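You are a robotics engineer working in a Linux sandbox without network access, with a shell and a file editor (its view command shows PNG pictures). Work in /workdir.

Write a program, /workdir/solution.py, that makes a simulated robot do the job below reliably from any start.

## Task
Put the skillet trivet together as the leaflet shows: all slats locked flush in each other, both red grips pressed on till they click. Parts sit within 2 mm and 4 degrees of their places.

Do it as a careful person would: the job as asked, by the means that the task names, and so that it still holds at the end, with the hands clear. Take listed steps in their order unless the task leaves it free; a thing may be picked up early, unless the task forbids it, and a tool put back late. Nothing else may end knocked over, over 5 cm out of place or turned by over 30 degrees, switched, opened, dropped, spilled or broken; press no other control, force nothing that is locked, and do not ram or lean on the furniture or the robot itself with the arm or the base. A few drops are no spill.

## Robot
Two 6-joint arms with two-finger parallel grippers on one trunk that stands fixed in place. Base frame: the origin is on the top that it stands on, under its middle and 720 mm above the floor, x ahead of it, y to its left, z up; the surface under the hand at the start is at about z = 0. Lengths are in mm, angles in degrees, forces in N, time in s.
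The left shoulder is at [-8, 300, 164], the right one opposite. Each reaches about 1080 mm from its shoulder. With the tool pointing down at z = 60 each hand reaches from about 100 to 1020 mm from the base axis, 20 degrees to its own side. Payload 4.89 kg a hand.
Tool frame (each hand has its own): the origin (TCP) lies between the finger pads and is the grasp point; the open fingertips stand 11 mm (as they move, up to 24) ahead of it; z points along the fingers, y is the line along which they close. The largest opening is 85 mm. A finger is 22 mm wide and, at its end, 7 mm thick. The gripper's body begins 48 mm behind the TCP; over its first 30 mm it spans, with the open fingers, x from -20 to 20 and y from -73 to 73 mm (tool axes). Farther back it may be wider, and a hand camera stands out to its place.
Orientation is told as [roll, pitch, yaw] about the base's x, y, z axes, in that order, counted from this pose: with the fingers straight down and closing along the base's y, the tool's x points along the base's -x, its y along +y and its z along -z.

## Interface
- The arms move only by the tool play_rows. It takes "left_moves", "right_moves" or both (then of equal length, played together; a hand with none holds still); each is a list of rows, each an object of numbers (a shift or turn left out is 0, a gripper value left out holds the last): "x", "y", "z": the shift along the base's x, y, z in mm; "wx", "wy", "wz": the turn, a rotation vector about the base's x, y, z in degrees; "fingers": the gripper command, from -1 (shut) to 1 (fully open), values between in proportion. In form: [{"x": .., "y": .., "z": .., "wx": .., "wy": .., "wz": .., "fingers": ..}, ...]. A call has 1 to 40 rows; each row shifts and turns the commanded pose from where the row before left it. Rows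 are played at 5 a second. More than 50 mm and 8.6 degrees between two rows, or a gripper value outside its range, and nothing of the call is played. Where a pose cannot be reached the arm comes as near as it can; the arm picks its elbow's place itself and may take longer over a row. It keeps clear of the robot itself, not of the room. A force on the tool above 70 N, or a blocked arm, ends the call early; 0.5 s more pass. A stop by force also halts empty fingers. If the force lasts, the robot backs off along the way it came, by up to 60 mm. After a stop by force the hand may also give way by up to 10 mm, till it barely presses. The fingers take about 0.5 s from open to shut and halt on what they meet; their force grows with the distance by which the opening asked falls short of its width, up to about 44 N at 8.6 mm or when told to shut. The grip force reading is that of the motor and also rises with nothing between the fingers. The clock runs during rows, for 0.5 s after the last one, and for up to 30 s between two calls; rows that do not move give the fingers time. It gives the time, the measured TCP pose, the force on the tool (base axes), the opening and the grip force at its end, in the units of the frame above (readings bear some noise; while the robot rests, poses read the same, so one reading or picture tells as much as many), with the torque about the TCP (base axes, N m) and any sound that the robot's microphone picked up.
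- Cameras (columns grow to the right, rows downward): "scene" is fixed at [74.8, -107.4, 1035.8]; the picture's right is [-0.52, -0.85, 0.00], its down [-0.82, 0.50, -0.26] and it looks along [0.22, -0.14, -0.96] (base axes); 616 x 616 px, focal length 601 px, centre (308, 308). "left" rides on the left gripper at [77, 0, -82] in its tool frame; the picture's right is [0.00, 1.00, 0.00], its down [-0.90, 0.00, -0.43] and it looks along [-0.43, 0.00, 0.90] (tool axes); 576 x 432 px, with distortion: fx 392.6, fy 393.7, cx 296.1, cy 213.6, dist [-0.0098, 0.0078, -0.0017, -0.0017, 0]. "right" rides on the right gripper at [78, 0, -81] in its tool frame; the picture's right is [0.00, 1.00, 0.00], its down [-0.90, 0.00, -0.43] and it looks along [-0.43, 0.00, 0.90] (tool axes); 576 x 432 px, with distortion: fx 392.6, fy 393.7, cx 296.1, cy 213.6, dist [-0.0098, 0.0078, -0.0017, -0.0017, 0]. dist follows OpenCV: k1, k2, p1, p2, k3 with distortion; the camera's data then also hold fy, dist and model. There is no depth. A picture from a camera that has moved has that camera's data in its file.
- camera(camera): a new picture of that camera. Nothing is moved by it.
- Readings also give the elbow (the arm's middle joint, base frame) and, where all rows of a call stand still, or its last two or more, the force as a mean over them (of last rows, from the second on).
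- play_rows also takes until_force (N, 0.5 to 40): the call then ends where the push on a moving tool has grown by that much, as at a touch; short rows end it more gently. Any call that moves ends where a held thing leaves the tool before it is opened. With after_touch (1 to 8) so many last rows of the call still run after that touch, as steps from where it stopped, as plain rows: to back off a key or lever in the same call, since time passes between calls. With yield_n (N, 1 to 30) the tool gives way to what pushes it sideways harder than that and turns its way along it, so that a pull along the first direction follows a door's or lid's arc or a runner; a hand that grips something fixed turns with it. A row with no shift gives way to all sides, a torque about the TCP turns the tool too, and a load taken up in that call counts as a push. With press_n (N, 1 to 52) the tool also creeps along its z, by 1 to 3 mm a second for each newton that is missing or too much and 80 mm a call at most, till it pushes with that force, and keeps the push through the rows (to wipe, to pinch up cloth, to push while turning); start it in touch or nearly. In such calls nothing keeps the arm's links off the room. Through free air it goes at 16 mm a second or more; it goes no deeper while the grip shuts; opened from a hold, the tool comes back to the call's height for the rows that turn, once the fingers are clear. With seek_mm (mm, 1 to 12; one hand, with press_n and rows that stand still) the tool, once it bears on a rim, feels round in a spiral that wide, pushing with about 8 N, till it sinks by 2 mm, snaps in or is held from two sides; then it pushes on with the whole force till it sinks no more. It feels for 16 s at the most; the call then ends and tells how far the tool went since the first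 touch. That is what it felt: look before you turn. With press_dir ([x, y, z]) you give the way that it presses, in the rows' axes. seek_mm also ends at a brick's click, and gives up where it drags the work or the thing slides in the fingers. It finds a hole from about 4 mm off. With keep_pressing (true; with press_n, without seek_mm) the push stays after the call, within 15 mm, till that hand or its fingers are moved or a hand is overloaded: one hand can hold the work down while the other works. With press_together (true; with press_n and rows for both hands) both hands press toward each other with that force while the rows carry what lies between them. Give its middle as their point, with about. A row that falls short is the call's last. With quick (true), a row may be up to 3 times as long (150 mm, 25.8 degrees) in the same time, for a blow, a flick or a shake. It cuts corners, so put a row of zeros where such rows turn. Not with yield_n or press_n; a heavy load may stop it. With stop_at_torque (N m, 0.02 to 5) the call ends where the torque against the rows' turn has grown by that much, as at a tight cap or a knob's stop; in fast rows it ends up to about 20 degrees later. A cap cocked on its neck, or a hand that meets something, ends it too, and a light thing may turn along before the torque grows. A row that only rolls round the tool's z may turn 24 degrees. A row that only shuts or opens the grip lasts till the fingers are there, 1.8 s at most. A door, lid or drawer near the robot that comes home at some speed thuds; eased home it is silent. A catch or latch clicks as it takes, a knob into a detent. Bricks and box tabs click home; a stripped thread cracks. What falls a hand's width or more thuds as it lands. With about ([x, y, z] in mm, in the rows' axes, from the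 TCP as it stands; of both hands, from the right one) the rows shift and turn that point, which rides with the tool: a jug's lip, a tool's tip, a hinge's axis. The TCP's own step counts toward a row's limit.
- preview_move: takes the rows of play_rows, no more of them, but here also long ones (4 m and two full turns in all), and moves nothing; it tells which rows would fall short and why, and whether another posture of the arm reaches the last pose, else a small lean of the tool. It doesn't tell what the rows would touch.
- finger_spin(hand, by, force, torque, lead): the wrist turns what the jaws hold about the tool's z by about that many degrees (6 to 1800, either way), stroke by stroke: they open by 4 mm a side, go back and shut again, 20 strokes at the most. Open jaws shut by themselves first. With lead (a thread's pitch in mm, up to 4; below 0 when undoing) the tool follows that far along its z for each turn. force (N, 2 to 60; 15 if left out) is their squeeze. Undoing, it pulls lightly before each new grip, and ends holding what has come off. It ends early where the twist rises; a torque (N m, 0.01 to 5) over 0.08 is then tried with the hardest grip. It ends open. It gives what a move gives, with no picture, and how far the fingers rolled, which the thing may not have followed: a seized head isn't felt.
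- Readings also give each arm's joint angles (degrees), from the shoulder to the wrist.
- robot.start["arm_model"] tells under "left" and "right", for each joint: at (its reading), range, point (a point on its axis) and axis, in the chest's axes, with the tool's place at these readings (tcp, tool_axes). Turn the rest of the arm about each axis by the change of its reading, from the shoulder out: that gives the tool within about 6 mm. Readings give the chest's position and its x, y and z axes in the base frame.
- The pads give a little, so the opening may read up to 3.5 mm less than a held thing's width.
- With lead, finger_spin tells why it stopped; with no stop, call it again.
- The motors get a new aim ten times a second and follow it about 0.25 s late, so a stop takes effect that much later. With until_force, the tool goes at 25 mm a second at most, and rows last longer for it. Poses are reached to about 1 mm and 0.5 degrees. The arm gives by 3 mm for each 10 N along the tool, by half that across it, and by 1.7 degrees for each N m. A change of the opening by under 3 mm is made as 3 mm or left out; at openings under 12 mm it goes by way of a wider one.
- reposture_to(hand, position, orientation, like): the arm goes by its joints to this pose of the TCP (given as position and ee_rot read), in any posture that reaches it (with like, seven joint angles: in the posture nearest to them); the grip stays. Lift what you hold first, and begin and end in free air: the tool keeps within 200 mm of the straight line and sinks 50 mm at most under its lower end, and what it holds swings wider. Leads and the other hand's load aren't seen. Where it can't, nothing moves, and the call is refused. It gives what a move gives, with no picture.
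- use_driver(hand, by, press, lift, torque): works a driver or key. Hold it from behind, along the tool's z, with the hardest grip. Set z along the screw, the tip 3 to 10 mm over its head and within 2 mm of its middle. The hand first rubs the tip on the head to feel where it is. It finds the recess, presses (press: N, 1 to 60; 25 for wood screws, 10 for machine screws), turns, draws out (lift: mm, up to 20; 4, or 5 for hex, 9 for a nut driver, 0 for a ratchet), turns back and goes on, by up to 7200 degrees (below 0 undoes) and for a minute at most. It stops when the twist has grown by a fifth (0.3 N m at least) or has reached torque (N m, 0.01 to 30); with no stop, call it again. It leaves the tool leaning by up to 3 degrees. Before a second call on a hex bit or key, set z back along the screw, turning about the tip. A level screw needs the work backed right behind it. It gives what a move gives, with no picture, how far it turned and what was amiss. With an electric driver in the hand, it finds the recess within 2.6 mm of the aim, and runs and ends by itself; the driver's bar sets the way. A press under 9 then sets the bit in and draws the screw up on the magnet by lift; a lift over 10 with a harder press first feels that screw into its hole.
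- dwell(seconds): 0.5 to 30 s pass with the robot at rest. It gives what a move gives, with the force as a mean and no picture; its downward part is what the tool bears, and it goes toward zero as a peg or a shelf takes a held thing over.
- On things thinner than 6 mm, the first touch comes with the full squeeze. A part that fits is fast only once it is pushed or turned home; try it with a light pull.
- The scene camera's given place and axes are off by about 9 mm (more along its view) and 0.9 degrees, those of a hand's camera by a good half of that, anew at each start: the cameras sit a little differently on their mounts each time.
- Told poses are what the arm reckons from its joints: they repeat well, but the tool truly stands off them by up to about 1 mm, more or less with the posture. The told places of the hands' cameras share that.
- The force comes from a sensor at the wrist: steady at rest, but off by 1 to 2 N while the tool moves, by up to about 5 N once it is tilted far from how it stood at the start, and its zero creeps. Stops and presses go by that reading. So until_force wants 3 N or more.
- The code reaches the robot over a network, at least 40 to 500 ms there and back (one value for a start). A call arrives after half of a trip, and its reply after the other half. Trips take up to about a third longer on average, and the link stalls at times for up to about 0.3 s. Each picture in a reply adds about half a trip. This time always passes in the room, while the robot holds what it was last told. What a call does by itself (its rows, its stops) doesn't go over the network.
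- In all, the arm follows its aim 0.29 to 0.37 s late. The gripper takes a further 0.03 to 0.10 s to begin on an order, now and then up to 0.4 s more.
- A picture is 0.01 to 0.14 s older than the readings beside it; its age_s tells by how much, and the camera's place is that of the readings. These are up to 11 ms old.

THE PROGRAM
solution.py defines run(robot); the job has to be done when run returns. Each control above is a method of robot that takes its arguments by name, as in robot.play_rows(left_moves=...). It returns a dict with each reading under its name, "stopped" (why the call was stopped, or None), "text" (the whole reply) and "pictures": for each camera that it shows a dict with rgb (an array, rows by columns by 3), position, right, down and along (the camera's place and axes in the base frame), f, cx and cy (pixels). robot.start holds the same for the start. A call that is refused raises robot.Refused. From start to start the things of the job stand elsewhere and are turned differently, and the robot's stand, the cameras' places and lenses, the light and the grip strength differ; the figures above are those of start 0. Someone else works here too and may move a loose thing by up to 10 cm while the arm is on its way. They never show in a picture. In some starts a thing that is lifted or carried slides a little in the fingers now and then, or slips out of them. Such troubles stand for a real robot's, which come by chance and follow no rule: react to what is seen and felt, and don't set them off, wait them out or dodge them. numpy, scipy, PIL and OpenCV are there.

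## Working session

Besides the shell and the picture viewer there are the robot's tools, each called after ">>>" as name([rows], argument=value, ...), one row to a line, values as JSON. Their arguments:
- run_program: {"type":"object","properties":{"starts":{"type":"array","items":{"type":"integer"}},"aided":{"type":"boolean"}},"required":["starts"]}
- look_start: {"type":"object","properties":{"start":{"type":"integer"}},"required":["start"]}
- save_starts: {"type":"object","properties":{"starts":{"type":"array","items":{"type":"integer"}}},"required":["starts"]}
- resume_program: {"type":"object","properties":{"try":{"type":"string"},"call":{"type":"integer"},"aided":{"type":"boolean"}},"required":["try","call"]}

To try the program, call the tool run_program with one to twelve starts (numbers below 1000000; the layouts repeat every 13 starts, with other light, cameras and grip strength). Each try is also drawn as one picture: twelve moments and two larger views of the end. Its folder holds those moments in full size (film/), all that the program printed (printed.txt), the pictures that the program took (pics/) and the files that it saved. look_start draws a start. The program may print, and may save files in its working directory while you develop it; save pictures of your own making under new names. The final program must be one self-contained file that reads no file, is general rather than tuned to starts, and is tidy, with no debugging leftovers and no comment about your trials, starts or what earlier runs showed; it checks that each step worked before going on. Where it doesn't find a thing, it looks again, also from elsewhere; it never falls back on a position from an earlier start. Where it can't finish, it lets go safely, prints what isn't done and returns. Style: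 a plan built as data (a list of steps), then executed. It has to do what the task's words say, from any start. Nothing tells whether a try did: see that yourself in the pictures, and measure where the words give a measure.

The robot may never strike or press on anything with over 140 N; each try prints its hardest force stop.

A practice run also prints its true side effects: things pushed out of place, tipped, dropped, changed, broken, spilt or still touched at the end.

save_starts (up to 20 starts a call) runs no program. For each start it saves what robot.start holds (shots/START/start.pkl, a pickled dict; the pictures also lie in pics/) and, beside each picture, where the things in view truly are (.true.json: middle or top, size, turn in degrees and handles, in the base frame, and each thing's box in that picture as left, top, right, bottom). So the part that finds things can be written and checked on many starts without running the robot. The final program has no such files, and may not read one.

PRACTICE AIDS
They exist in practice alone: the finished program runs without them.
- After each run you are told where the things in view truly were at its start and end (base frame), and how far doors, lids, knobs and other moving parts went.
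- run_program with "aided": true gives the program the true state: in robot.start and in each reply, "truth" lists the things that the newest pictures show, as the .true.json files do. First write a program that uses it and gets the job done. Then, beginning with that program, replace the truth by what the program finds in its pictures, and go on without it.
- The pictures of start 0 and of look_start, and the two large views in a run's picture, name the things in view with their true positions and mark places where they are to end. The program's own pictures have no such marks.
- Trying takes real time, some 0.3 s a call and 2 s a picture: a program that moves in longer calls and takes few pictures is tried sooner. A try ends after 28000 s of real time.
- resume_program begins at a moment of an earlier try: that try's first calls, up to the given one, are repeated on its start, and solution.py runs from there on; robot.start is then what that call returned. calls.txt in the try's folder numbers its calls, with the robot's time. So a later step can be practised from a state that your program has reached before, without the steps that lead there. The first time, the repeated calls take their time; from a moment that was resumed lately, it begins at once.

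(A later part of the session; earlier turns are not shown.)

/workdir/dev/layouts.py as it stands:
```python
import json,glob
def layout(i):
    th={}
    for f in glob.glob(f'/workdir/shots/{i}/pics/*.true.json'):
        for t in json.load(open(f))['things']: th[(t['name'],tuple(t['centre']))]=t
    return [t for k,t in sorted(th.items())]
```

```bash
cd /workdir && cat dev/src/10_head.py dev/src/20_poses.py dev/src/30_shapes.py dev/src/40_body.py
```

```text
"""Puts the skillet trivet together with the two arms, guided by the hand cameras.

Lengths are in mm and forces in N; poses are 4 x 4 matrices in the base frame.
"""
from dataclasses import dataclass, field, replace
from functools import lru_cache
from itertools import product

import cv2
import numpy as np
from scipy import ndimage
from scipy.spatial import ConvexHull
from scipy.spatial.transform import Rotation

# ---------------------------------------------------------------- the kit and the plan

PITCH = 34.0            # from one notch to the next
NOTCH = 12.4            # width of a notch
CHAMFER = 0.6           # how far under its top a slat's eased cross edges seem to lie
PLATE_RADIUS = 130.0
PLATE_TOP = 8.0
TAB_END = 158.0         # from the plate's middle to the end of a tab
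PEG_LINE = 143.0        # from the plate's middle to a pair of pegs
GRIP_ROUNDING = 4.0


@dataclass(frozen=True)
class Kind:
    name: str
    colour: str
    size: tuple


LONG_PALE = Kind("long pale slat", "pale", (212.0, 12.0, 22.0))
SHORT_PALE = Kind("short pale slat", "pale", (148.0, 12.0, 22.0))
LONG_DARK = Kind("long dark slat", "dark", (212.0, 12.0, 22.0))
SHORT_DARK = Kind("short dark slat", "dark", (148.0, 12.0, 22.0))
GRIP = Kind("red grip", "red", (80.0, 22.0, 20.0))
PLATE = Kind("plate", "grey", (2 * TAB_END, 2 * PLATE_RADIUS, PLATE_TOP))
PART_KINDS = (LONG_PALE, SHORT_PALE, LONG_DARK, SHORT_DARK, GRIP)


@dataclass(frozen=True)
class Slot:
    """A part's place on the plate, whose x runs from tab to tab."""
    kind: Kind
    x: float
    y: float
    yaw: float


INNER = [k * PITCH for k in (-1.5, -0.5, 0.5, 1.5)]
OUTER = [k * PITCH for k in (-2.5, 2.5)]
SLOTS = ([Slot(LONG_PALE, 0, y, 0) for y in INNER] + [Slot(SHORT_PALE, 0, y, 0) for y in OUTER]
         + [Slot(LONG_DARK, x, 0, 90) for x in INNER] + [Slot(SHORT_DARK, x, 0, 90) for x in OUTER]
         + [Slot(GRIP, x, 0, 90) for x in (-PEG_LINE, PEG_LINE)])
# ---------------------------------------------------------------- poses

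UP = np.array([0.0, 0.0, 1.0])
FINGERS_DOWN = np.diag([-1.0, 1.0, -1.0, 1.0])


def shift(x=0.0, y=0.0, z=0.0):
    pose = np.eye(4)
    pose[:3, 3] = x, y, z
    return pose


def turn(axes, degrees):
    pose = np.eye(4)
    pose[:3, :3] = Rotation.from_euler(axes, degrees, degrees=True).as_matrix()
    return pose


def level_pose(x, y, z, yaw):
    return shift(x, y, z) @ turn("z", yaw)


def twist_pose(twist):
    """The pose for a shift (mm) and a rotation vector (degrees)."""
    pose = shift(*twist[:3])
    pose[:3, :3] = Rotation.from_rotvec(twist[3:], degrees=True).as_matrix()
    return pose


def pose_twist(pose):
    return np.r_[pose[:3, 3], Rotation.from_matrix(pose[:3, :3]).as_rotvec(degrees=True)]


def inverse(pose):
    return np.linalg.inv(pose)


def place(pose, points):
    return points @ pose[:3, :3].T + pose[:3, 3]


def heading(pose):
    return np.degrees(np.arctan2(pose[1, 0], pose[0, 0]))


def wrapped(degrees, period=360.0):
    return (degrees + period / 2) % period - period / 2


def norm(vectors):
    return np.linalg.norm(vectors, axis=-1)


def unit(vectors):
    return vectors / (norm(vectors)[..., None] + 1e-9)


def dot(a, b):
    return (a * b).sum(-1)


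def box_corners(low, high):
    return np.array(list(product(*zip(low, high))), float)


def slot_pose(slot):
    """Where a seated part's middle lies, counted from the plate's middle."""
    return level_pose(slot.x, slot.y, (PLATE_TOP + slot.kind.size[2]) / 2, slot.yaw)
# ---------------------------------------------------------------- what the things look like

UPRIGHT, ON_SIDE, UPSIDE_DOWN = 0, 90, 180      # a part's roll about its length
WARM, RIM, RED, TOOTH = range(4)                # the picture channel that falls at an edge


def half_size(kind, roll):
    length, width, height = kind.size
    return np.array([length, height, width] if roll == ON_SIDE else kind.size) / 2


@dataclass
class Edges:
    """Points on a thing's outline, each with its tangent and the way out of the thing."""
    points: np.ndarray
    tangents: np.ndarray
    outward: np.ndarray
    channel: np.ndarray
    weight: np.ndarray      # share of one independent reading
    end: np.ndarray         # -1 or 1 on the thing's two ends, else 0
    slack: np.ndarray       # mm by which shadows may blur the edge

    @staticmethod
    def along(points, outward, channel, readings, end=0, slack=0.0):
        count = len(points)
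        outward = np.broadcast_to(np.asarray(outward, float), (count, 3))
        return Edges(points, unit(np.gradient(points, axis=0)), outward, np.full(count, channel),
                     np.full(count, readings / count), np.full(count, end), np.full(count, slack))

    @staticmethod
    def line(start, stop, outward, *rest):
        count = max(3, int(norm(np.subtract(stop, start)) / 3.5))
        return Edges.along(np.linspace(start, stop, count), outward, *rest)

    @staticmethod
    def joined(pieces):
        return Edges(*(np.concatenate(column) for column in zip(*(vars(p).values() for p in pieces))))

    def only(self, keep):
        return Edges(*(column[keep] for column in vars(self).values()))

    def moved(self, pose):
        axes = pose[:3, :3].T
        return replace(self, points=place(pose, self.points), tangents=self.tangents @ axes, outward=self.outward @ axes)


def teeth(kind):
    """From where to where each tooth of a slat runs."""
    half = kind.size[0] / 2
    notches = [x for x in sorted(INNER + OUTER) if abs(x) < half]
    return list(zip([-half] + [x + NOTCH / 2 for x in notches], [x - NOTCH / 2 for x in notches] + [half]))


def notches_up(kind, roll):
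    return (kind.colour, roll) in (("pale", UPRIGHT), ("dark", UPSIDE_DOWN))


@lru_cache(None)
def slat_edges(kind, roll):
    """The edges of the faces that a slat turns upward."""
    half, side, top = half_size(kind, roll)
    lines = []
    if roll == ON_SIDE:
        comb = -1 if kind.colour == "pale" else 1
        lines.append(((3 - half, -comb * side, top), (half - 3, -comb * side, top), (0, -comb, 0), WARM, 3))
        for a, b in teeth(kind):
            lines.append(((a + 3, comb * side, top), (b - 3, comb * side, top), (0, comb, 0), WARM, 0.5))
            for x, way in ((a, -1), (b, 1)):
                if abs(x) == half:
                    lines.append(((x, 3 - side, top), (x, side - 3, top), (way, 0, 0), WARM, 1, way))
                else:
                    lines.append(((x, comb * 3, top), (x, comb * 8, top), (way, 0, 0), WARM, 0.2))
            if b < half:
                lines.append(((b + 3, 0, top), (b + NOTCH - 3, 0, top), (0, comb, 0), WARM, 0.2))
    else:
        for a, b in teeth(kind) if notches_up(kind, roll) else [(-half, half)]:
            for way in (-1, 1):
                lines.append(((a + 3, way * side, top), (b - 3, way * side, top), (0, way, 0), WARM,
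                              3 * (b - a) / (2 * half)))
            for x, way in ((a, -1), (b, 1)):
                reading = (WARM, 1, way) if abs(x) == half else (TOOTH, 0.1)
                lines.append(((x, -3, top - CHAMFER), (x, 3, top - CHAMFER), (way, 0, 0), *reading))
    return Edges.joined([Edges.line(*line) for line in lines])


def grip_edges(roll, eye):
    """The outline of the rounded grip as it is seen from eye, in the grip's own axes."""
    core = half_size(GRIP, roll) - GRIP_ROUNDING
    pieces = []
    for axis, first, second in ((0, 1, 2), (1, 0, 2), (2, 0, 1)):
        for a, b in product((-1, 1), repeat=2):
            middle = np.zeros(3)
            middle[[first, second]] = a * core[first], b * core[second]
            sight = eye - middle
            if (a * sight[first] > 0) == (b * sight[second] > 0):
                continue
            tangent = np.eye(3)[axis]
            outward = unit(np.cross(tangent, sight))
            outward *= np.sign(outward @ middle)
            middle += GRIP_ROUNDING * outward
            reach = tangent * (core[axis] - 1)
            readings, end = (2.5, 0) if axis == 0 else (1.0 if axis == 1 else 0.2, a)
            slack = 0.0 if axis != 2 and middle[2] > 0 else 3.0
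            pieces.append(Edges.line(middle - reach, middle + reach, outward, RED, readings, end, slack))
    return Edges.joined(pieces)


@lru_cache(None)
def rim_edges():
    """The upper rim of the plate: two arcs and two slightly tapered tabs."""
    top, end = PLATE_TOP / 2 - 0.4, TAB_END - 0.5
    angles = np.radians(np.arange(25, 156, 1.5))
    radial = np.c_[np.cos(angles), np.sin(angles), 0 * angles]
    pieces = []
    for way in (-1, 1):
        pieces.append(Edges.along(way * PLATE_RADIUS * radial + top * UP, way * radial, RIM, 8))
        pieces.append(Edges.line((way * end, -34, top), (way * end, 34, top), (way, 0, 0), RIM, 2.5, way))
        for side in (-1, 1):
            pieces.append(Edges.line((way * 126, side * 48.2, top), (way * 147, side * 45.2, top),
                                     (way * 0.14, side, 0), RIM, 1, way))
    return Edges.joined(pieces)


def plate_outline(margin=0.0):
    """The plate's disc and its bar of tabs as two convex polygons."""
    angles = np.radians(np.arange(0, 360, 10))
    disc = (PLATE_RADIUS + margin) * np.c_[np.cos(angles), np.sin(angles), 0 * angles]
    return disc, box_corners((-TAB_END - margin, -49 - margin, -4), (TAB_END + margin, 49 + margin, 4))


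@dataclass(eq=False)
class Thing:
    """A part or the plate; its pose has x along its length and z up."""
    kind: Kind
    pose: np.ndarray
    roll: int = UPRIGHT
    filled: list = field(default_factory=list)      # the plate's slots that hold a part

    @property
    def half(self):
        return half_size(self.kind, self.roll)

    @property
    def middle(self):
        return self.pose[:3, 3]

    def at(self, pose):
        return Thing(self.kind, pose, self.roll, self.filled)

    def seated(self, slot):
        return Thing(slot.kind, self.pose @ slot_pose(slot))

    def blocks(self):
        """The boxes that may hide something or be in the way."""
        return [self.seated(slot) for slot in self.filled] if self.kind == PLATE else [self]

    def corners(self, margin=0.0):
        return place(self.pose, box_corners(-self.half - margin, self.half + margin))

    def distance(self, points):
        """Signed distance of points from the thing's box."""
        beyond = np.abs(place(inverse(self.pose), points)) - self.half
        return norm(np.maximum(beyond, 0)) + np.minimum(beyond.max(-1), 0)

    def hides(self, eye, points):
        """Which of the points lie behind the thing's box, seen from eye."""
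        into = inverse(self.pose)
        start, ray = place(into, points), place(into, eye) - place(into, points)
        ray = np.where(np.abs(ray) < 1e-6, 1e-6, ray)
        a, b = (-self.half - start) / ray, (self.half - start) / ray
        return np.maximum(np.minimum(a, b).max(-1), 0) < np.minimum(np.maximum(a, b).min(-1), 1)

    def edges(self, eye):
        """The edges that a camera at eye can measure, in the base frame."""
        own_eye = place(inverse(self.pose), eye)
        if self.kind == GRIP:
            return grip_edges(self.roll, own_eye).moved(self.pose)
        if self.kind != PLATE:
            return slat_edges(self.kind, self.roll).moved(self.pose)
        rim = rim_edges()
        wall_shows = dot(unit(own_eye - rim.points), rim.outward) > 0
        rim = replace(rim, points=rim.points - np.outer(wall_shows, PLATE_TOP * UP), slack=1.5 * wall_shows)
        slats = [slat_edges(slot.kind, UPRIGHT).moved(slot_pose(slot))
                 for slot in self.filled if slot.kind.colour == "pale"]
        return Edges.joined([rim] + slats).moved(self.pose)
# ---------------------------------------------------------------- the robot's own shape

UPPER_ARM, FOREARM, WRIST_OFFSET, WRIST_LINK, TOOL_LENGTH = 425.0, 392.0, 134.0, 100.0, 242.0
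JOINT_LOW = np.array([-165.0, -90.0, 14.0, -62.0, 20.0, -170.0])
JOINT_HIGH = np.array([165.0, 108.0, 157.0, 268.0, 160.0, 170.0])
FULLY_OPEN = 85.0


def finger_reach(gap):
    """How far the fingertips stand ahead of the TCP."""
    return np.sqrt(57.5 ** 2 - (gap / 2 - 5.6) ** 2) - 33.3


def finger_boxes(gap):
    """Corners of the boxes that hold the fingers and their links, in the tool frame."""
    tip, inner = finger_reach(gap), gap / 2
    pad = box_corners((-11, inner, tip - 40), (11, inner + 8, tip))
    joint = box_corners((-10, inner + 2, tip - 56), (10, inner + 14, tip - 42))
    back = np.r_[joint, box_corners((-8, inner + 6, tip - 14), (8, inner + 13, tip - 12))]
    links = np.r_[joint, box_corners((-10, inner + 14, tip - 58), (10, inner + 32, tip - 45)),
                  box_corners((-16, 0, -90), (16, 64, -76))]
    return [box * (1, way, 1) for box in (pad, back, links) for way in (-1, 1)]


@lru_cache(64)
def hand_spheres(gap):
    """Rows of (x, y, z, radius) in the tool frame that fill the fingers, the gripper and its camera."""
    tip, inner = finger_reach(gap), gap / 2
    finger = [(x, inner + 3.6, tip - z, 3.6) for x in (-7.5, 7.5) for z in (3.6, 14)]
    finger += [(0, inner + 7, tip - 26, 11), (0, inner + 17, tip - 47, 18), (0, 50, -76, 21), (0, 24, -70, 26)]
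    body = [(0, 0, -105, 42), (0, 0, -145, 42), (80, 0, -95, 32), (50, 0, -125, 30)]
    return np.array([(x, way * y, z, r) for x, y, z, r in finger for way in (-1, 1)] + body)


def segment_distance(points, start, stop):
    """Distances of points (n, m, 3) from one segment (n, 3) for each n."""
    along = (stop - start)[:, None]
    offset = points - start[:, None]
    return norm(offset - np.clip(dot(offset, along) / dot(along, along), 0, 1)[..., None] * along)


class Linkage:
    """The joint angles and the links of one arm for a batch of tool poses."""

    def __init__(self, shoulder, tools):
        mirror = np.array([1.0, -np.sign(shoulder[1]), 1.0])
        shoulder = shoulder * mirror
        across, ahead = tools[:, :3, 0] * mirror, tools[:, :3, 2] * mirror
        wrist = tools[:, :3, 3] * mirror - TOOL_LENGTH * ahead
        reach = wrist - shoulder
        radius = norm(reach[:, :2])
        swing = np.arctan2(reach[:, 1], reach[:, 0]) - np.arcsin(WRIST_OFFSET / np.maximum(radius, WRIST_OFFSET))
        out = np.c_[np.cos(swing), np.sin(swing), 0 * swing]
        side = np.cross(UP, out)
        link = unit(np.cross(ahead, side))
        r, z = dot(reach - WRIST_LINK * link, out), (reach - WRIST_LINK * link)[:, 2]
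        cosine = np.clip((r * r + z * z - UPPER_ARM ** 2 - FOREARM ** 2) / (2 * UPPER_ARM * FOREARM), -1, 1)
        bend = np.arccos(cosine)
        lean = np.arctan2(r, z) - np.arctan2(FOREARM * np.sin(bend), UPPER_ARM + FOREARM * cosine)
        pitch = np.degrees(lean + bend - np.arctan2(dot(link, out), link[:, 2])) + 90
        spin = np.arctan2(dot(across, np.cross(link, ahead)), -dot(across, link))
        self.angles = np.c_[wrapped(np.degrees(swing)), np.degrees(lean), np.degrees(bend), wrapped(pitch - 103) + 103,
                            np.degrees(np.arccos(np.clip(dot(ahead, side), -1, 1))), np.degrees(spin)]
        self.slack = np.minimum(np.minimum(self.angles - JOINT_LOW, JOINT_HIGH - self.angles).min(1),
                                radius - WRIST_OFFSET - 25)

        axis = np.broadcast_to(shoulder, wrist.shape)
        upper = out * np.sin(lean)[:, None] + UP * np.cos(lean)[:, None]
        root, elbow = axis + 138 * side, axis + 7 * side + UPPER_ARM * upper
        middle = wrist - WRIST_LINK * link
        first = middle - 127 * side
        capsules = {"foot": (axis - 164 * UP, axis - 120 * UP, 76), "column": (axis - 100 * UP, axis + 20 * UP, 60),
                    "shoulder": (root - 100 * side, root + 20 * side, 60), "upper": (root, root + 400 * upper, 52),
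                    "elbow": (elbow - 10 * side, elbow + 140 * side, 60), "forearm": (elbow, first, 42),
                    "wrist 1": (first - 20 * side, first + 120 * side, 42),
                    "wrist 2": (middle - 10 * link, middle + 110 * link, 42),
                    "wrist 3": (wrist - 20 * ahead, wrist + 60 * ahead, 42)}
        self.capsules = {name: (a * mirror, b * mirror, r) for name, (a, b, r) in capsules.items()}

    def spheres(self, names=None):
        """Centres (n, m, 3) and radii (m) that fill the named links."""
        centres, radii = [], []
        for name in names or self.capsules:
            start, stop, radius = self.capsules[name]
            count = 2 + int(norm(stop[0] - start[0]) / 60)
            centres.append(np.linspace(start, stop, count, axis=1))
            radii += [radius] * count
        return np.concatenate(centres, 1), np.array(radii, float)

    def clearance(self, centres, radii, names=None):
        """The least gap between spheres (n, m, 3) and the named links."""
        return np.min([(segment_distance(centres, start, stop) - radii - radius).min(1)
                       for start, stop, radius in map(self.capsules.get, names or self.capsules)], axis=0)
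```

```bash
cd /workdir && cat dev/src/50_view.py dev/src/60_fit.py
```

```text
# ---------------------------------------------------------------- pictures

def camera_pose(picture):
    pose = shift(*picture["position"])
    left, _, right = np.linalg.svd(np.c_[picture["right"], picture["down"], picture["along"]])
    pose[:3, :3] = left @ right
    return pose


def sample(image, pixels, outside=0.0):
    """The image's values at sub-pixel places (..., 2)."""
    values = ndimage.map_coordinates(image, [pixels[..., 1].ravel(), pixels[..., 0].ravel()], order=1, cval=outside)
    return values.reshape(pixels.shape[:-1])


class View:
    """One picture of a hand camera, with the channels in which the things stand out."""

    def __init__(self, picture, hand, correction, table_tint=None):
        self.hand = hand
        self.focal = np.array([picture["f"], picture.get("fy", picture["f"])])
        self.centre = np.array([picture["cx"], picture["cy"]])
        self.distortion = picture.get("dist", np.zeros(5))
        self.told = camera_pose(picture)
        self.correct(correction)
        self.rgb = np.asarray(picture["rgb"])
        self.table_tint = table_tint

    def correct(self, correction):
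        self.correction = np.array(correction)
        self.pose = self.told @ twist_pose(correction)
        self.eye = self.pose[:3, 3]

    def depth(self, points):
        return (points - self.eye) @ self.pose[:3, 2]

    def project(self, points):
        own = (points - self.eye) @ self.pose[:3, :3]
        flat = np.clip(own[..., :2] / np.maximum(own[..., 2:], 1e-3), -4, 4)
        x, y = flat[..., 0], flat[..., 1]
        k1, k2, p1, p2, k3 = self.distortion
        r2 = np.minimum(x * x + y * y, 2.0)
        radial = 1 + r2 * (k1 + r2 * (k2 + r2 * k3))
        bent = np.stack([x * radial + 2 * p1 * x * y + p2 * (r2 + 2 * x * x),
                         y * radial + 2 * p2 * x * y + p1 * (r2 + 2 * y * y)], -1)
        return bent * self.focal + self.centre

    def paint(self, mask, corners, value):
        """Fills the outline of a convex body in mask."""
        if self.depth(corners).min() > 5:
            cv2.fillConvexPoly(mask, cv2.convexHull(self.project(corners).round().astype(np.int32)), value)

    def mask_robot(self, boxes, centres, radii, margin):
        """Leaves out the pixels that show the given boxes and spheres of the robot, and margin px more."""
        self.clear = np.ones(self.rgb.shape[:2], np.float32)
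        for box in boxes:
            self.paint(self.clear, box, 0)
        around = np.radians(np.arange(0, 360, 30))
        for centre, radius in zip(centres, radii):
            sight = unit(centre - self.eye)
            first = unit(np.cross(sight, self.pose[:3, 0]))
            ring = np.outer(np.cos(around), first) + np.outer(np.sin(around), np.cross(sight, first))
            if norm(centre - self.eye) > 1.5 * radius:
                self.paint(self.clear, centre + 1.1 * radius * ring, 0)
        self.clear = cv2.erode(self.clear, np.ones((2 * margin + 1, 2 * margin + 1), np.uint8))

    def develop(self):
        """Works out the colour channels against the table's own blue."""
        rgb = self.rgb.astype(np.float32)
        logs = np.log(cv2.GaussianBlur(rgb, (0, 0), 1.3) + 6)
        blue, green = logs[..., 2] - logs[..., 0], logs[..., 1] - logs[..., 0]
        lit = (self.clear > 0) & (logs[..., 1] > np.log(45))
        bluest = np.percentile(blue[lit], 90) if lit.any() else 0.0
        if self.table_tint is None or bluest > self.table_tint[0] - 0.12:
            table = lit & (np.abs(blue - bluest + 0.04) < 0.08)
            self.table_tint = (np.median(blue[table]), np.median(green[table])) if table.any() else (0.35, 0.2)
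        self.warmth = self.table_tint[0] - blue
        self.yellow = green - self.table_tint[1] + 0.55 * self.warmth
        self.light = logs[..., 1]
        self.table = ((self.warmth < 0.2) & (self.light > np.log(30)) & (self.yellow < 0.15)
                      & (self.clear > 0)).astype(np.float32)
        r, g, b = np.moveaxis(cv2.GaussianBlur(rgb, (0, 0), 0.7), -1, 0)
        self.channels = [r - b * np.exp(-self.table_tint[0]), -b, r - g * np.exp(0.35 - self.table_tint[1]), b]

    def shows(self, points):
        return sample(self.clear, self.project(points)) > 0.99

    def from_above(self, images, height, step=2.0, radius=430.0):
        """The images as a map of the level plane at height, and the place of the map's first cell."""
        lean = self.pose[:2, 2] / max(-self.pose[2, 2], 0.5)
        radius = min(radius, 1.1 * (self.eye[2] - height) + 60)
        origin = self.eye[:2] + 0.8 * lean * (self.eye[2] - height) - radius
        cells = np.arange(0, 2 * radius, step)
        points = np.stack(np.meshgrid(origin[0] + cells, origin[1] + cells, [height], indexing="ij"), -1)[:, :, 0]
        pixels = self.project(points).astype(np.float32)
        return [cv2.remap(image, pixels, None, cv2.INTER_LINEAR) for image in images], origin
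# ---------------------------------------------------------------- fitting a thing's edges to a picture

PROFILE_STEP = 0.5      # px
FAINTEST_EDGE = 0.05    # relative fall of a channel for each px
IN_PLANE = [0, 1, 5]


class Probe:
    """A thing's edges that a view shows, and how their pixels move with the thing's pose."""

    def __init__(self, view, thing, others):
        edges = thing.edges(view.eye)
        self.whole = edges
        keep = view.shows(edges.points + 1.5 * edges.outward) & view.shows(edges.points - 1.5 * edges.outward)
        for other in others:
            keep &= ~other.hides(view.eye, edges.points + 1.5 * edges.outward)
        if thing.kind == PLATE:
            for block in thing.blocks():
                outside = edges.points + 1.5 * edges.outward
                keep &= ~block.hides(view.eye, outside) | (block.distance(edges.points) < 0.1)
        self.view, self.edges = view, edges.only(keep)
        points = self.edges.points
        self.pixels = view.project(points)
        slopes = np.stack([view.project(points + 0.1 * axis) - self.pixels for axis in np.eye(3)], -1) / 0.1
        tangents = unit(dot(slopes, self.edges.tangents[:, None]))
        normals = np.c_[tangents[:, 1], -tangents[:, 0]]
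        self.normals = normals * np.sign(dot(normals, dot(slopes, self.edges.outward[:, None])))[:, None]
        gain = np.einsum("ni,nij->nj", self.normals, slopes) @ thing.pose[:3, :3]
        self.scale = norm(gain)
        self.slack = self.edges.slack * self.scale
        self.jacobian = np.c_[gain, np.radians(np.cross(place(inverse(thing.pose), points), gain))]

    def profiles(self, width):
        """Offsets in px along each edge's normal, and how steeply the picture falls there."""
        steps = int(width / PROFILE_STEP) + 8
        offsets = np.arange(-steps, steps + 1) * PROFILE_STEP
        pixels = self.pixels[:, None] + offsets[:, None] * self.normals[:, None]
        values = np.zeros(pixels.shape[:2], np.float32)
        for channel in np.unique(self.edges.channel):
            rows = self.edges.channel == channel
            values[rows] = sample(self.view.channels[channel], pixels[rows])
        fall = -ndimage.gaussian_filter1d(values, 1.6, axis=1, order=1) / PROFILE_STEP
        fall *= ndimage.minimum_filter1d(sample(self.view.clear, pixels), 9, axis=1) > 0.99
        level = ndimage.maximum_filter1d(np.abs(values), 13, axis=1) + 15
        return offsets, fall, level * np.where(self.edges.channel == TOOTH, 0.4, 1.0)[:, None]

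    def residuals(self, window):
        """How many px outside its expected place each edge is found, and whether it is found."""
        window = window + 0.6 * self.slack
        offsets, fall, level = self.profiles(2.5 * window.max())
        peak = (fall[:, 1:-1] >= fall[:, :-2]) & (fall[:, 1:-1] > fall[:, 2:])
        peak &= fall[:, 1:-1] > FAINTEST_EDGE * level[:, 1:-1]
        appeal = peak * fall[:, 1:-1] * np.exp(-0.5 * (offsets[1:-1] / window[:, None]) ** 2)
        rows, best = np.arange(len(fall)), appeal.argmax(1) + 1
        before, at, after = (fall[rows, best + k] for k in (-1, 0, 1))
        found = offsets[best] + PROFILE_STEP * 0.5 * (before - after) / np.minimum(before - 2 * at + after, -1e-6)
        return found, (appeal.max(1) > 0) & (np.abs(found) < 2.5 * window)


@dataclass
class Fit:
    """A thing where a picture shows it, and how well the picture bears that out."""
    thing: Thing
    in_view: float = 0.0        # share of its edges that the picture could show
    support: float = 0.0        # share of these that are there
    ends_found: int = 0
    ends_missing: int = 0
    evidence: float = 0.0       # edges that are there, less those that aren't
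    rows: np.ndarray = None     # whitened equations: rows @ twist = misfit
    misfit: np.ndarray = None
    spread: np.ndarray = None   # standard error of the twist

    @property
    def good(self):
        return self.support > 0.6 and self.in_view > 0.15 and not self.ends_missing

    @property
    def whole(self):
        return self.good and self.support > 0.7 and self.in_view > 0.6 and self.ends_found == 2


def search(view, thing, reach, others):
    """Moves the thing within reach (along, across, up, yaw) to where its edges match best, coarse to fine."""
    reach = np.array(reach, float)
    for _ in range(3):
        probe = Probe(view, thing, others)
        if len(probe.pixels) < 8:
            break
        sight = place(inverse(thing.pose), view.eye) - place(inverse(thing.pose), probe.edges.points).mean(0)
        moves = np.eye(6)[[0, 1, 2, 5]]
        moves[2, :2] = sight[:2] / max(sight[2], 0.5 * norm(sight))
        jacobian = probe.jacobian @ moves.T
        sweep = np.abs(jacobian).max(0) * reach
        counts = np.clip(np.rint(sweep), [1, 1, 0, 1], [7, 7, 2, 5]).astype(int)
        coarseness = (sweep / np.maximum(counts, 1)).max()
        offsets, fall, level = probe.profiles(sweep.sum())
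        strength = np.clip(fall / level - 0.02, 0, 0.16)
        strength = ndimage.maximum_filter1d(strength, 1 + 2 * int(0.8 * coarseness), axis=1)
        strength = ndimage.gaussian_filter1d(strength, 0.5 + 0.5 * coarseness, axis=1)
        grid = np.stack(np.meshgrid(*(np.arange(-n, n + 1) / max(n, 1) for n in counts)), -1).reshape(-1, 4)
        columns = np.rint(((grid * reach) @ jacobian.T - offsets[0]) / PROFILE_STEP).astype(int)
        score = strength[np.arange(len(strength)), columns] @ (np.sqrt(probe.edges.weight) / (1 + probe.edges.slack))
        best = grid[np.argmax(score * (1 - 0.01 * dot(grid, grid)))]
        thing = thing.at(thing.pose @ twist_pose(best * reach @ moves))
        reach *= np.minimum(1.3 / np.maximum(counts, 1), 1)
        if coarseness < 1.5:
            break
    return thing


def fit(view, thing, spread, others=(), reach=None):
    """Fits the thing to the view; spread is the standard error of its given pose, as a twist."""
    spread = np.array(spread, float)
    given = thing.pose
    others = [block for other in others for block in other.blocks()]
    thing = search(view, thing, 2.5 * spread[[0, 1, 2, 5]] if reach is None else reach, others)
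    for window in (2.5, 2.0, 1.5, 1.5):
        probe = Probe(view, thing, others)
        if len(probe.pixels) < 8:
            return Fit(thing)
        offsets, found = probe.residuals(window)
        noise = 0.35 + 0.08 * probe.scale + probe.slack
        weight = np.sqrt(found * probe.edges.weight / (1 + (offsets / (0.5 * window + noise)) ** 4)) / noise
        rows, misfit = probe.jacobian * weight[:, None], offsets * weight
        covariance = np.linalg.inv(rows.T @ rows + np.diag(spread ** -2))
        step = covariance @ (rows.T @ misfit + pose_twist(inverse(thing.pose) @ given) / spread ** 2)
        thing = thing.at(thing.pose @ twist_pose(step))
    there = found & (np.abs(offsets - probe.jacobian @ step) < 1.2 + 0.4 * probe.scale + 1.5 * probe.slack)
    weight, end = probe.edges.weight, probe.edges.end
    shown = [way for way in (-1, 1) if weight[end == way].sum() > 0.4 * probe.whole.weight[probe.whole.end == way].sum()]
    ends_found = sum(np.average(there[end == way], weights=weight[end == way]) > 0.45 for way in shown)
    basis, triangle = np.linalg.qr(rows)
    return Fit(thing, len(weight) / len(probe.whole.weight), np.average(there, weights=np.sqrt(weight)), ends_found,
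               len(shown) - ends_found, np.sqrt(weight) @ (there - 0.6),
               triangle, basis.T @ misfit - triangle @ step, np.sqrt(np.diag(covariance)))
```

```bash
cd /workdir && cat dev/src/65_find.py dev/src/70_track.py dev/off.py dev/build.py dev/ed.py
```

```text
# ---------------------------------------------------------------- finding things in a picture

MAP_STEP = 2.0      # mm for each cell of a picture's map


@dataclass
class Streak:
    """A thin, warm-coloured stretch in a picture: perhaps a part, or some of one."""
    start: np.ndarray
    stop: np.ndarray

    @property
    def length(self):
        return norm(self.stop - self.start)

    def points(self, across=0.0):
        aside = np.cross(UP, unit(self.stop - self.start))
        return np.linspace(self.start, self.stop, 12) + across * aside


def colour_at(view, points):
    """The colour class of the part that these points lie on, or None."""
    pixels = view.project(points[view.shows(points)])
    if len(pixels) < 2 or np.median(sample(view.warmth, pixels)) < 0.3:
        return None
    yellow = np.median(sample(view.yellow, pixels))
    return "red" if yellow < -0.13 else "dark" if yellow < 0.068 else "pale"


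def colour_of(view, thing):
    along = np.linspace(-25, 25, 7) if thing.kind == GRIP else np.mean(teeth(thing.kind), axis=1)
    return colour_at(view, place(thing.pose, np.c_[along, 0 * along, 0 * along + thing.half[2]]))


def looks_right(view, thing):
    """Whether the thing's top has its colour, and is toothed just where it should be."""
    if colour_of(view, thing) != thing.kind.colour:
        return False
    if thing.kind == GRIP or thing.roll == ON_SIDE:
        return True
    along = np.arange(6 - thing.half[0], thing.half[0] - 6)
    top = place(thing.pose, np.c_[along, 0 * along, 0 * along + thing.half[2]])
    shade = np.log(sample(view.channels[TOOTH], view.project(top)) + 6)
    ripple = (shade - ndimage.gaussian_filter1d(shade, 10, mode="nearest")) * np.exp(2j * np.pi * along / PITCH)
    ripple = abs(ripple[view.shows(top)].mean())
    return ripple > 0.012 if notches_up(thing.kind, thing.roll) else ripple < 0.025


def longest_run(points):
    """The best straight, unbroken band among points (n, 2): its two ends, and the points that are left."""
    angles = np.radians(np.arange(0, 180, 1.5))
    offsets = (points - points.mean(0)) @ np.array([-np.sin(angles), np.cos(angles)])
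    bins = np.rint((offsets - offsets.min()) / MAP_STEP).astype(int)
    counts = np.array([np.bincount(column, minlength=bins.max() + 1) for column in bins.T], float)
    counts = ndimage.gaussian_filter1d(counts, 3.0, axis=1, mode="constant")
    angle, offset = np.unravel_index(counts.argmax(), counts.shape)
    aside = np.abs(bins[:, angle] - offset) * MAP_STEP
    along = points @ [np.cos(angles[angle]), np.sin(angles[angle])]
    order = np.sort(along[aside < 9])
    run = max(np.split(order, np.flatnonzero(np.diff(order) > 15) + 1), key=len)
    taken = (aside < 17) & (along >= run[0] - 3) & (along <= run[-1] + 3)
    middle = points[taken].mean(0)
    way = np.linalg.svd(points[taken] - middle, full_matrices=False)[2][0]
    extent = (points[taken] - middle) @ way
    return middle + way * extent.min(), middle + way * extent.max(), points[~taken]


def find_streaks(view, height, known):
    """The streaks at about that height which the known things don't account for."""
    free = view.clear.copy()
    for thing in known:
        for block in thing.blocks():
            view.paint(free, block.corners(2.0), 0)
    free *= view.channels[WARM] > 18
    (warmth, free), origin = view.from_above([view.warmth * view.clear, free], height, MAP_STEP)
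    thin = cv2.morphologyEx(warmth, cv2.MORPH_TOPHAT, cv2.getStructuringElement(cv2.MORPH_ELLIPSE, (23, 23)))
    mask = ndimage.binary_opening((thin > 0.2) & (warmth > 0.35) & (free > 0.5), np.ones((3, 3)))
    labels, count = ndimage.label(mask)
    streaks = []
    for label in range(1, count + 1):
        points = origin + MAP_STEP * np.argwhere(labels == label)
        for _ in range(6):
            if len(points) < 40:
                break
            start, stop, points = longest_run(points)
            streaks.append(Streak(np.r_[start, height], np.r_[stop, height]))
    return [streak for streak in streaks if streak.length > 28]


def on_table(view, streak):
    """Whether the table shows beside the streak."""
    beside = [np.max([sample(view.table, view.project(streak.points(way * across))) for across in (12, 18, 24, 32)],
                     axis=0).mean() for way in (-1, 1)]
    return max(beside) > 0.5


def identify(view, streak, others, spread, floor=0.0):
    """The best fit of a whole part that lies on floor along the streak, or None."""
    way = unit(streak.stop - streak.start)
    if not view.shows(np.array([streak.start - 7 * way, streak.stop + 7 * way])).all():
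        return None
    yaw = np.degrees(np.arctan2(way[1], way[0]))
    fits = []
    for roll, flip in ((UPRIGHT, 0), (ON_SIDE, 0), (ON_SIDE, 180), (UPSIDE_DOWN, 0)):
        for kind in PART_KINDS:
            excess = streak.length - kind.size[0]
            if not -22 < excess < 40 or (kind == GRIP and roll != UPRIGHT):
                continue
            half = half_size(kind, roll)
            middle = (streak.start + streak.stop) / 2
            middle += (view.eye - middle) * (floor + 2 * half[2] - middle[2]) / (view.eye[2] - middle[2])
            thing = Thing(kind, level_pose(*middle[:2], floor + half[2], yaw + flip), roll)
            if (colour_of(view, thing) == "red") != (kind == GRIP):
                continue
            result = fit(view, thing, np.r_[8, 8, spread, 4], others,
                         reach=(8 + abs(excess) / 2, 12, 2.5 * spread[0], 300 / kind.size[0] + 1))
            if result.whole and (roll == UPRIGHT or result.support > 0.8) and looks_right(view, result.thing):
                fits.append(result)
        if roll == UPRIGHT and any(result.support > 0.8 for result in fits):
            break
    return max(fits, key=lambda result: result.evidence, default=None)


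def find_plate(view, plate, others, spread):
    """Looks for the plate's round rim anywhere in the view, then for its tabs."""
    (table, clear), origin = view.from_above([view.table, view.clear], PLATE_TOP, MAP_STEP)
    slope = np.stack(np.gradient(cv2.GaussianBlur(table, (0, 0), 2.5)), -1)
    border = (table > 0.5) & ~ndimage.binary_erosion(table > 0.5) & ndimage.binary_erosion(clear > 0.5, iterations=5)
    radius = PLATE_RADIUS / MAP_STEP
    pad = int(radius) + 1
    centres = np.rint(np.argwhere(border) - radius * unit(slope[border])).astype(int) + pad
    votes = np.zeros(np.add(table.shape, 2 * pad), np.float32)
    np.add.at(votes, tuple(centres.T), 1)
    votes = cv2.GaussianBlur(votes, (0, 0), 2.5)
    middle = origin + MAP_STEP * (np.array(np.unravel_index(votes.argmax(), votes.shape)) - pad)

    angles = np.radians(np.arange(360))
    ring = np.stack([np.c_[middle + r * np.c_[np.cos(angles), np.sin(angles)], 0 * angles + PLATE_TOP]
                     for r in (140, 146, 152)])
    covered = (view.shows(ring) * (1 - 2 * sample(view.table, view.project(ring)))).mean(0)
    tabs = ndimage.uniform_filter1d(covered, 37, mode="wrap").reshape(2, 180).sum(0)
    yaw = heading(plate.pose) + wrapped(tabs.argmax() - heading(plate.pose), 180)
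    result = fit(view, plate.at(level_pose(*middle, PLATE_TOP / 2, yaw)), np.r_[6, 6, spread, 5], others,
                 reach=(8, 8, 2.5 * spread[0], 7))
    dark = np.median(sample(view.table, view.project(place(result.thing.pose, 0.9 * plate_outline()[0])))) < 0.5
    return result if result.good and result.in_view > 0.35 and result.ends_found and dark else None
# ---------------------------------------------------------------- where things are, and how the cameras sit

HANDS = ("left", "right")
MOUNT_SPREAD = np.array([6.0, 6.0, 8.0, 0.9, 0.9, 0.9])       # of a camera on its mount
POSTURE_SPREAD = np.array([0.35, 0.35, 0.35, 0.06, 0.06, 0.06])   # of the hand, anew in each posture
MODEL_SPREAD = np.array([0.15, 0.15, 0.3, 0.05, 0.05, 0.06])      # of a fit beyond its own noise
ANYWHERE = (100.0, 100.0, 30.0)
SURPRISE = 45.0


class Tracker:
    """A Kalman filter over both cameras' mounts, the error of the newest view, and (x, y, yaw) of each thing."""

    VIEW = slice(12, 18)

    def __init__(self):
        self.state = np.zeros(18)
        self.covariance = np.diag(np.r_[MOUNT_SPREAD, MOUNT_SPREAD, POSTURE_SPREAD] ** 2)
        self.cells = {}

    @staticmethod
    def mount(hand):
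        return slice(6 * HANDS.index(hand), 6 * HANDS.index(hand) + 6)

    def correction(self, hand):
        return self.state[self.mount(hand)].copy()

    def mount_spread(self, hand):
        return np.sqrt(np.diag(self.covariance)[self.mount(hand)])

    def forget(self, cells, spread):
        self.covariance[cells, :] = 0
        self.covariance[:, cells] = 0
        self.covariance[cells, cells] = np.diag(np.square(spread))

    def new_view(self):
        self.state[self.VIEW] = 0
        self.forget(self.VIEW, POSTURE_SPREAD)

    def put(self, thing, spread=ANYWHERE):
        """Starts the thing's track anew from its present pose."""
        if thing not in self.cells:
            self.cells[thing] = slice(len(self.state), len(self.state) + 3)
            self.state, self.covariance = np.pad(self.state, (0, 3)), np.pad(self.covariance, (0, 3))
        self.state[self.cells[thing]] = *thing.middle[:2], heading(thing.pose)
        self.forget(self.cells[thing], spread)

    def drop(self, thing):
        self.cells.pop(thing, None)

    @staticmethod
    def pose_for(thing, cells):
        x, y, yaw = cells
        return level_pose(x, y, thing.middle[2], yaw - heading(thing.pose)) @ shift(*-thing.middle) @ thing.pose

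    def expected(self, view, thing, seen_pose):
        """The twist from seen_pose to where the view should show the thing, and its slopes by the state."""
        flip = turn("z", 180 if abs(wrapped(heading(seen_pose) - heading(thing.pose))) > 90 else 0)
        front = inverse(seen_pose) @ view.pose
        mount, cells = self.mount(view.hand), self.cells[thing]

        def twist(values):
            camera = view.told @ twist_pose(values[:6])
            return pose_twist(front @ inverse(camera) @ self.pose_for(thing, values[6:]) @ flip)

        values = np.r_[self.state[mount] + self.state[self.VIEW], self.state[cells]]
        now = twist(values)
        local = np.array([twist(values + 0.01 * axis) - now for axis in np.eye(9)]).T / 0.01
        slopes = np.zeros((6, len(self.state)))
        slopes[:, mount], slopes[:, self.VIEW], slopes[:, cells] = local[:, :6], local[:, :6], local[:, 6:]
        return now, slopes

    def predict(self, view, thing):
        """The thing as the view should show it, and the standard error of that."""
        twist, slopes = self.expected(view, thing, thing.pose)
        spread = np.sqrt(np.diag(slopes @ self.covariance @ slopes.T) + MODEL_SPREAD ** 2)
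        return thing.at(thing.pose @ twist_pose(twist)), spread

    def innovation(self, view, thing, result):
        twist, slopes = self.expected(view, thing, result.thing.pose)
        rows, model = result.rows @ slopes, result.rows * MODEL_SPREAD
        return result.misfit - result.rows @ twist, rows, rows @ self.covariance @ rows.T + model @ model.T + np.eye(6)

    def surprise(self, view, thing, result):
        misfit, _, covariance = self.innovation(view, thing, result)
        return misfit @ np.linalg.solve(covariance, misfit)

    def update(self, view, thing, result):
        """Takes a fit in; a thing that isn't where it should be counts as moved."""
        if self.surprise(view, thing, result) > SURPRISE:
            self.put(thing)
            if self.surprise(view, thing, result) > SURPRISE:
                return
        misfit, rows, covariance = self.innovation(view, thing, result)
        gain = np.linalg.solve(covariance, rows @ self.covariance).T
        self.state += gain @ misfit
        self.covariance -= gain @ covariance @ gain.T
        self.covariance = (self.covariance + self.covariance.T) / 2
        for other, cells in self.cells.items():
            other.pose = self.pose_for(other, self.state[cells])
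# offline helpers: exec this
import sys,glob,pickle,time,json
for _f in sorted(glob.glob('/workdir/dev/src/*.py')): exec(compile(open(_f).read(),_f,'exec'))
np.set_printoptions(precision=2,suppress=True,linewidth=170)
SH={'left':np.array([60,420,164.]),'right':np.array([60,-420,164.])}
def tool_of(last,h): return shift(*last[h+'_position'])@turn('xyz',last[h+'_ee_rot'])@FINGERS_DOWN
def mkview(pic,h,last,delta=np.zeros(6),tint=None,margin=5):
    v=View(pic,h,delta,tint); tool=tool_of(last,h)
    C=[];R=[]
    for k in SH:
        c,r=Linkage(SH[k],tool_of(last,k)[None]).spheres(); C.append(c[0]);R.append(r)
        if k!=h:
            s=hand_spheres(round(last[k+'_finger_gap'])); C.append(place(tool_of(last,k),s[:,:3])); R.append(s[:,3])
    v.mask_robot([place(tool,b) for b in finger_boxes(last[h+'_finger_gap'])],np.concatenate(C),np.concatenate(R),margin); v.develop(); return v
KN={k.name:k for k in PART_KINDS}; KN['trivet grip']=GRIP; KN['trivet plate']=PLATE
def tthing(t):
    k=KN[t['name']]; c=t['centre']
    return Thing(k,level_pose(c[0],c[1],4 if k==PLATE else c[2],t['yaw']+(90 if k==GRIP else 0)))
def tthings(T): return [tthing(t) for t in T if t['name'] in KN]
def draw(v,things=(),sc=1,mask=True,gamma=.7,col=(0,255,0)):
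    im=((v.rgb[...,::-1]/255.)**gamma*255).astype('u1'); im=cv2.resize(im,None,fx=sc,fy=sc,interpolation=cv2.INTER_CUBIC)
    if mask:
        cs,_=cv2.findContours((v.clear<.5).astype('u1'),cv2.RETR_LIST,cv2.CHAIN_APPROX_NONE); cv2.drawContours(im,[(c*sc).astype('i4') for c in cs],-1,(255,0,255))
    for t in things:
        p=Probe(v,t,[]); 
        if not len(p.pixels): continue
        o,f=p.residuals(1.5)
        for q,ok in zip((p.pixels+.5)*sc-.5,f&(abs(o)<1.2+.4*p.scale+1.5*p.slack)): cv2.circle(im,(int(round(q[0])),int(round(q[1]))),0 if sc==1 else 1,col if ok else (0,0,255),-1)
    return im
def mont(ims,cols,out='/tmp/a.png'):
    ims=list(ims)
    while len(ims)%cols: ims.append(np.zeros_like(ims[0]))
    cv2.imwrite(out,np.vstack([np.hstack(ims[i:i+cols]) for i in range(0,len(ims),cols)]))
def oldlog(run):
    for e in pickle.load(open(f'/workdir/runs/{run}/log.pkl','rb')):
        if e[1]!='scene': yield e[0],e[1],e[2]['pictures'][e[1]],e[3],e[2].get('truth',[])
exec(open('/workdir/dev/layouts.py').read())
def allpics():
    for i in range(13):
        s=pickle.load(open(f'/workdir/shots/{i}/start.pkl','rb'))
        for h in('left','right'): yield f's{i}{h[0]}',h,s['pictures'][h],s,tthings(layout(i))
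    for r in (0,2,3,5,9,11):
        for k,(n,h,pic,last,T) in enumerate(oldlog(f'007_start{r}')): yield f'r{r}.{k}{h[0]}',h,pic,last,tthings(T)
"""build.py [dev-file ...]: concatenates dev/src (+ dev files) into solution.py"""
import sys,glob
def source(extra=()):
    return '\n\n'.join(open(f).read().rstrip('\n')+'\n' for f in sorted(glob.glob('/workdir/dev/src/*.py'))+list(extra))
if __name__=='__main__':
    open('/workdir/solution.py','w').write(source(['/workdir/dev/'+a for a in sys.argv[1:]]))
def sub(f,*pairs):
    import glob
    f=glob.glob('/workdir/dev/src/'+f+'*')[0] if not f.endswith('.py') else f
    s=open(f).read()
    for a,b in zip(pairs[::2],pairs[1::2]):
        assert a in s,(f,a)
        s=s.replace(a,b)
    open(f,'w').write(s)
def between(f,a,b,new):
    import glob
    f=glob.glob('/workdir/dev/src/'+f+'*')[0] if not f.endswith('.py') else f
    s=open(f).read(); i=s.index(a); j=s.index(b,i) if b else len(s)
    open(f,'w').write(s[:i]+new+s[j:])
```

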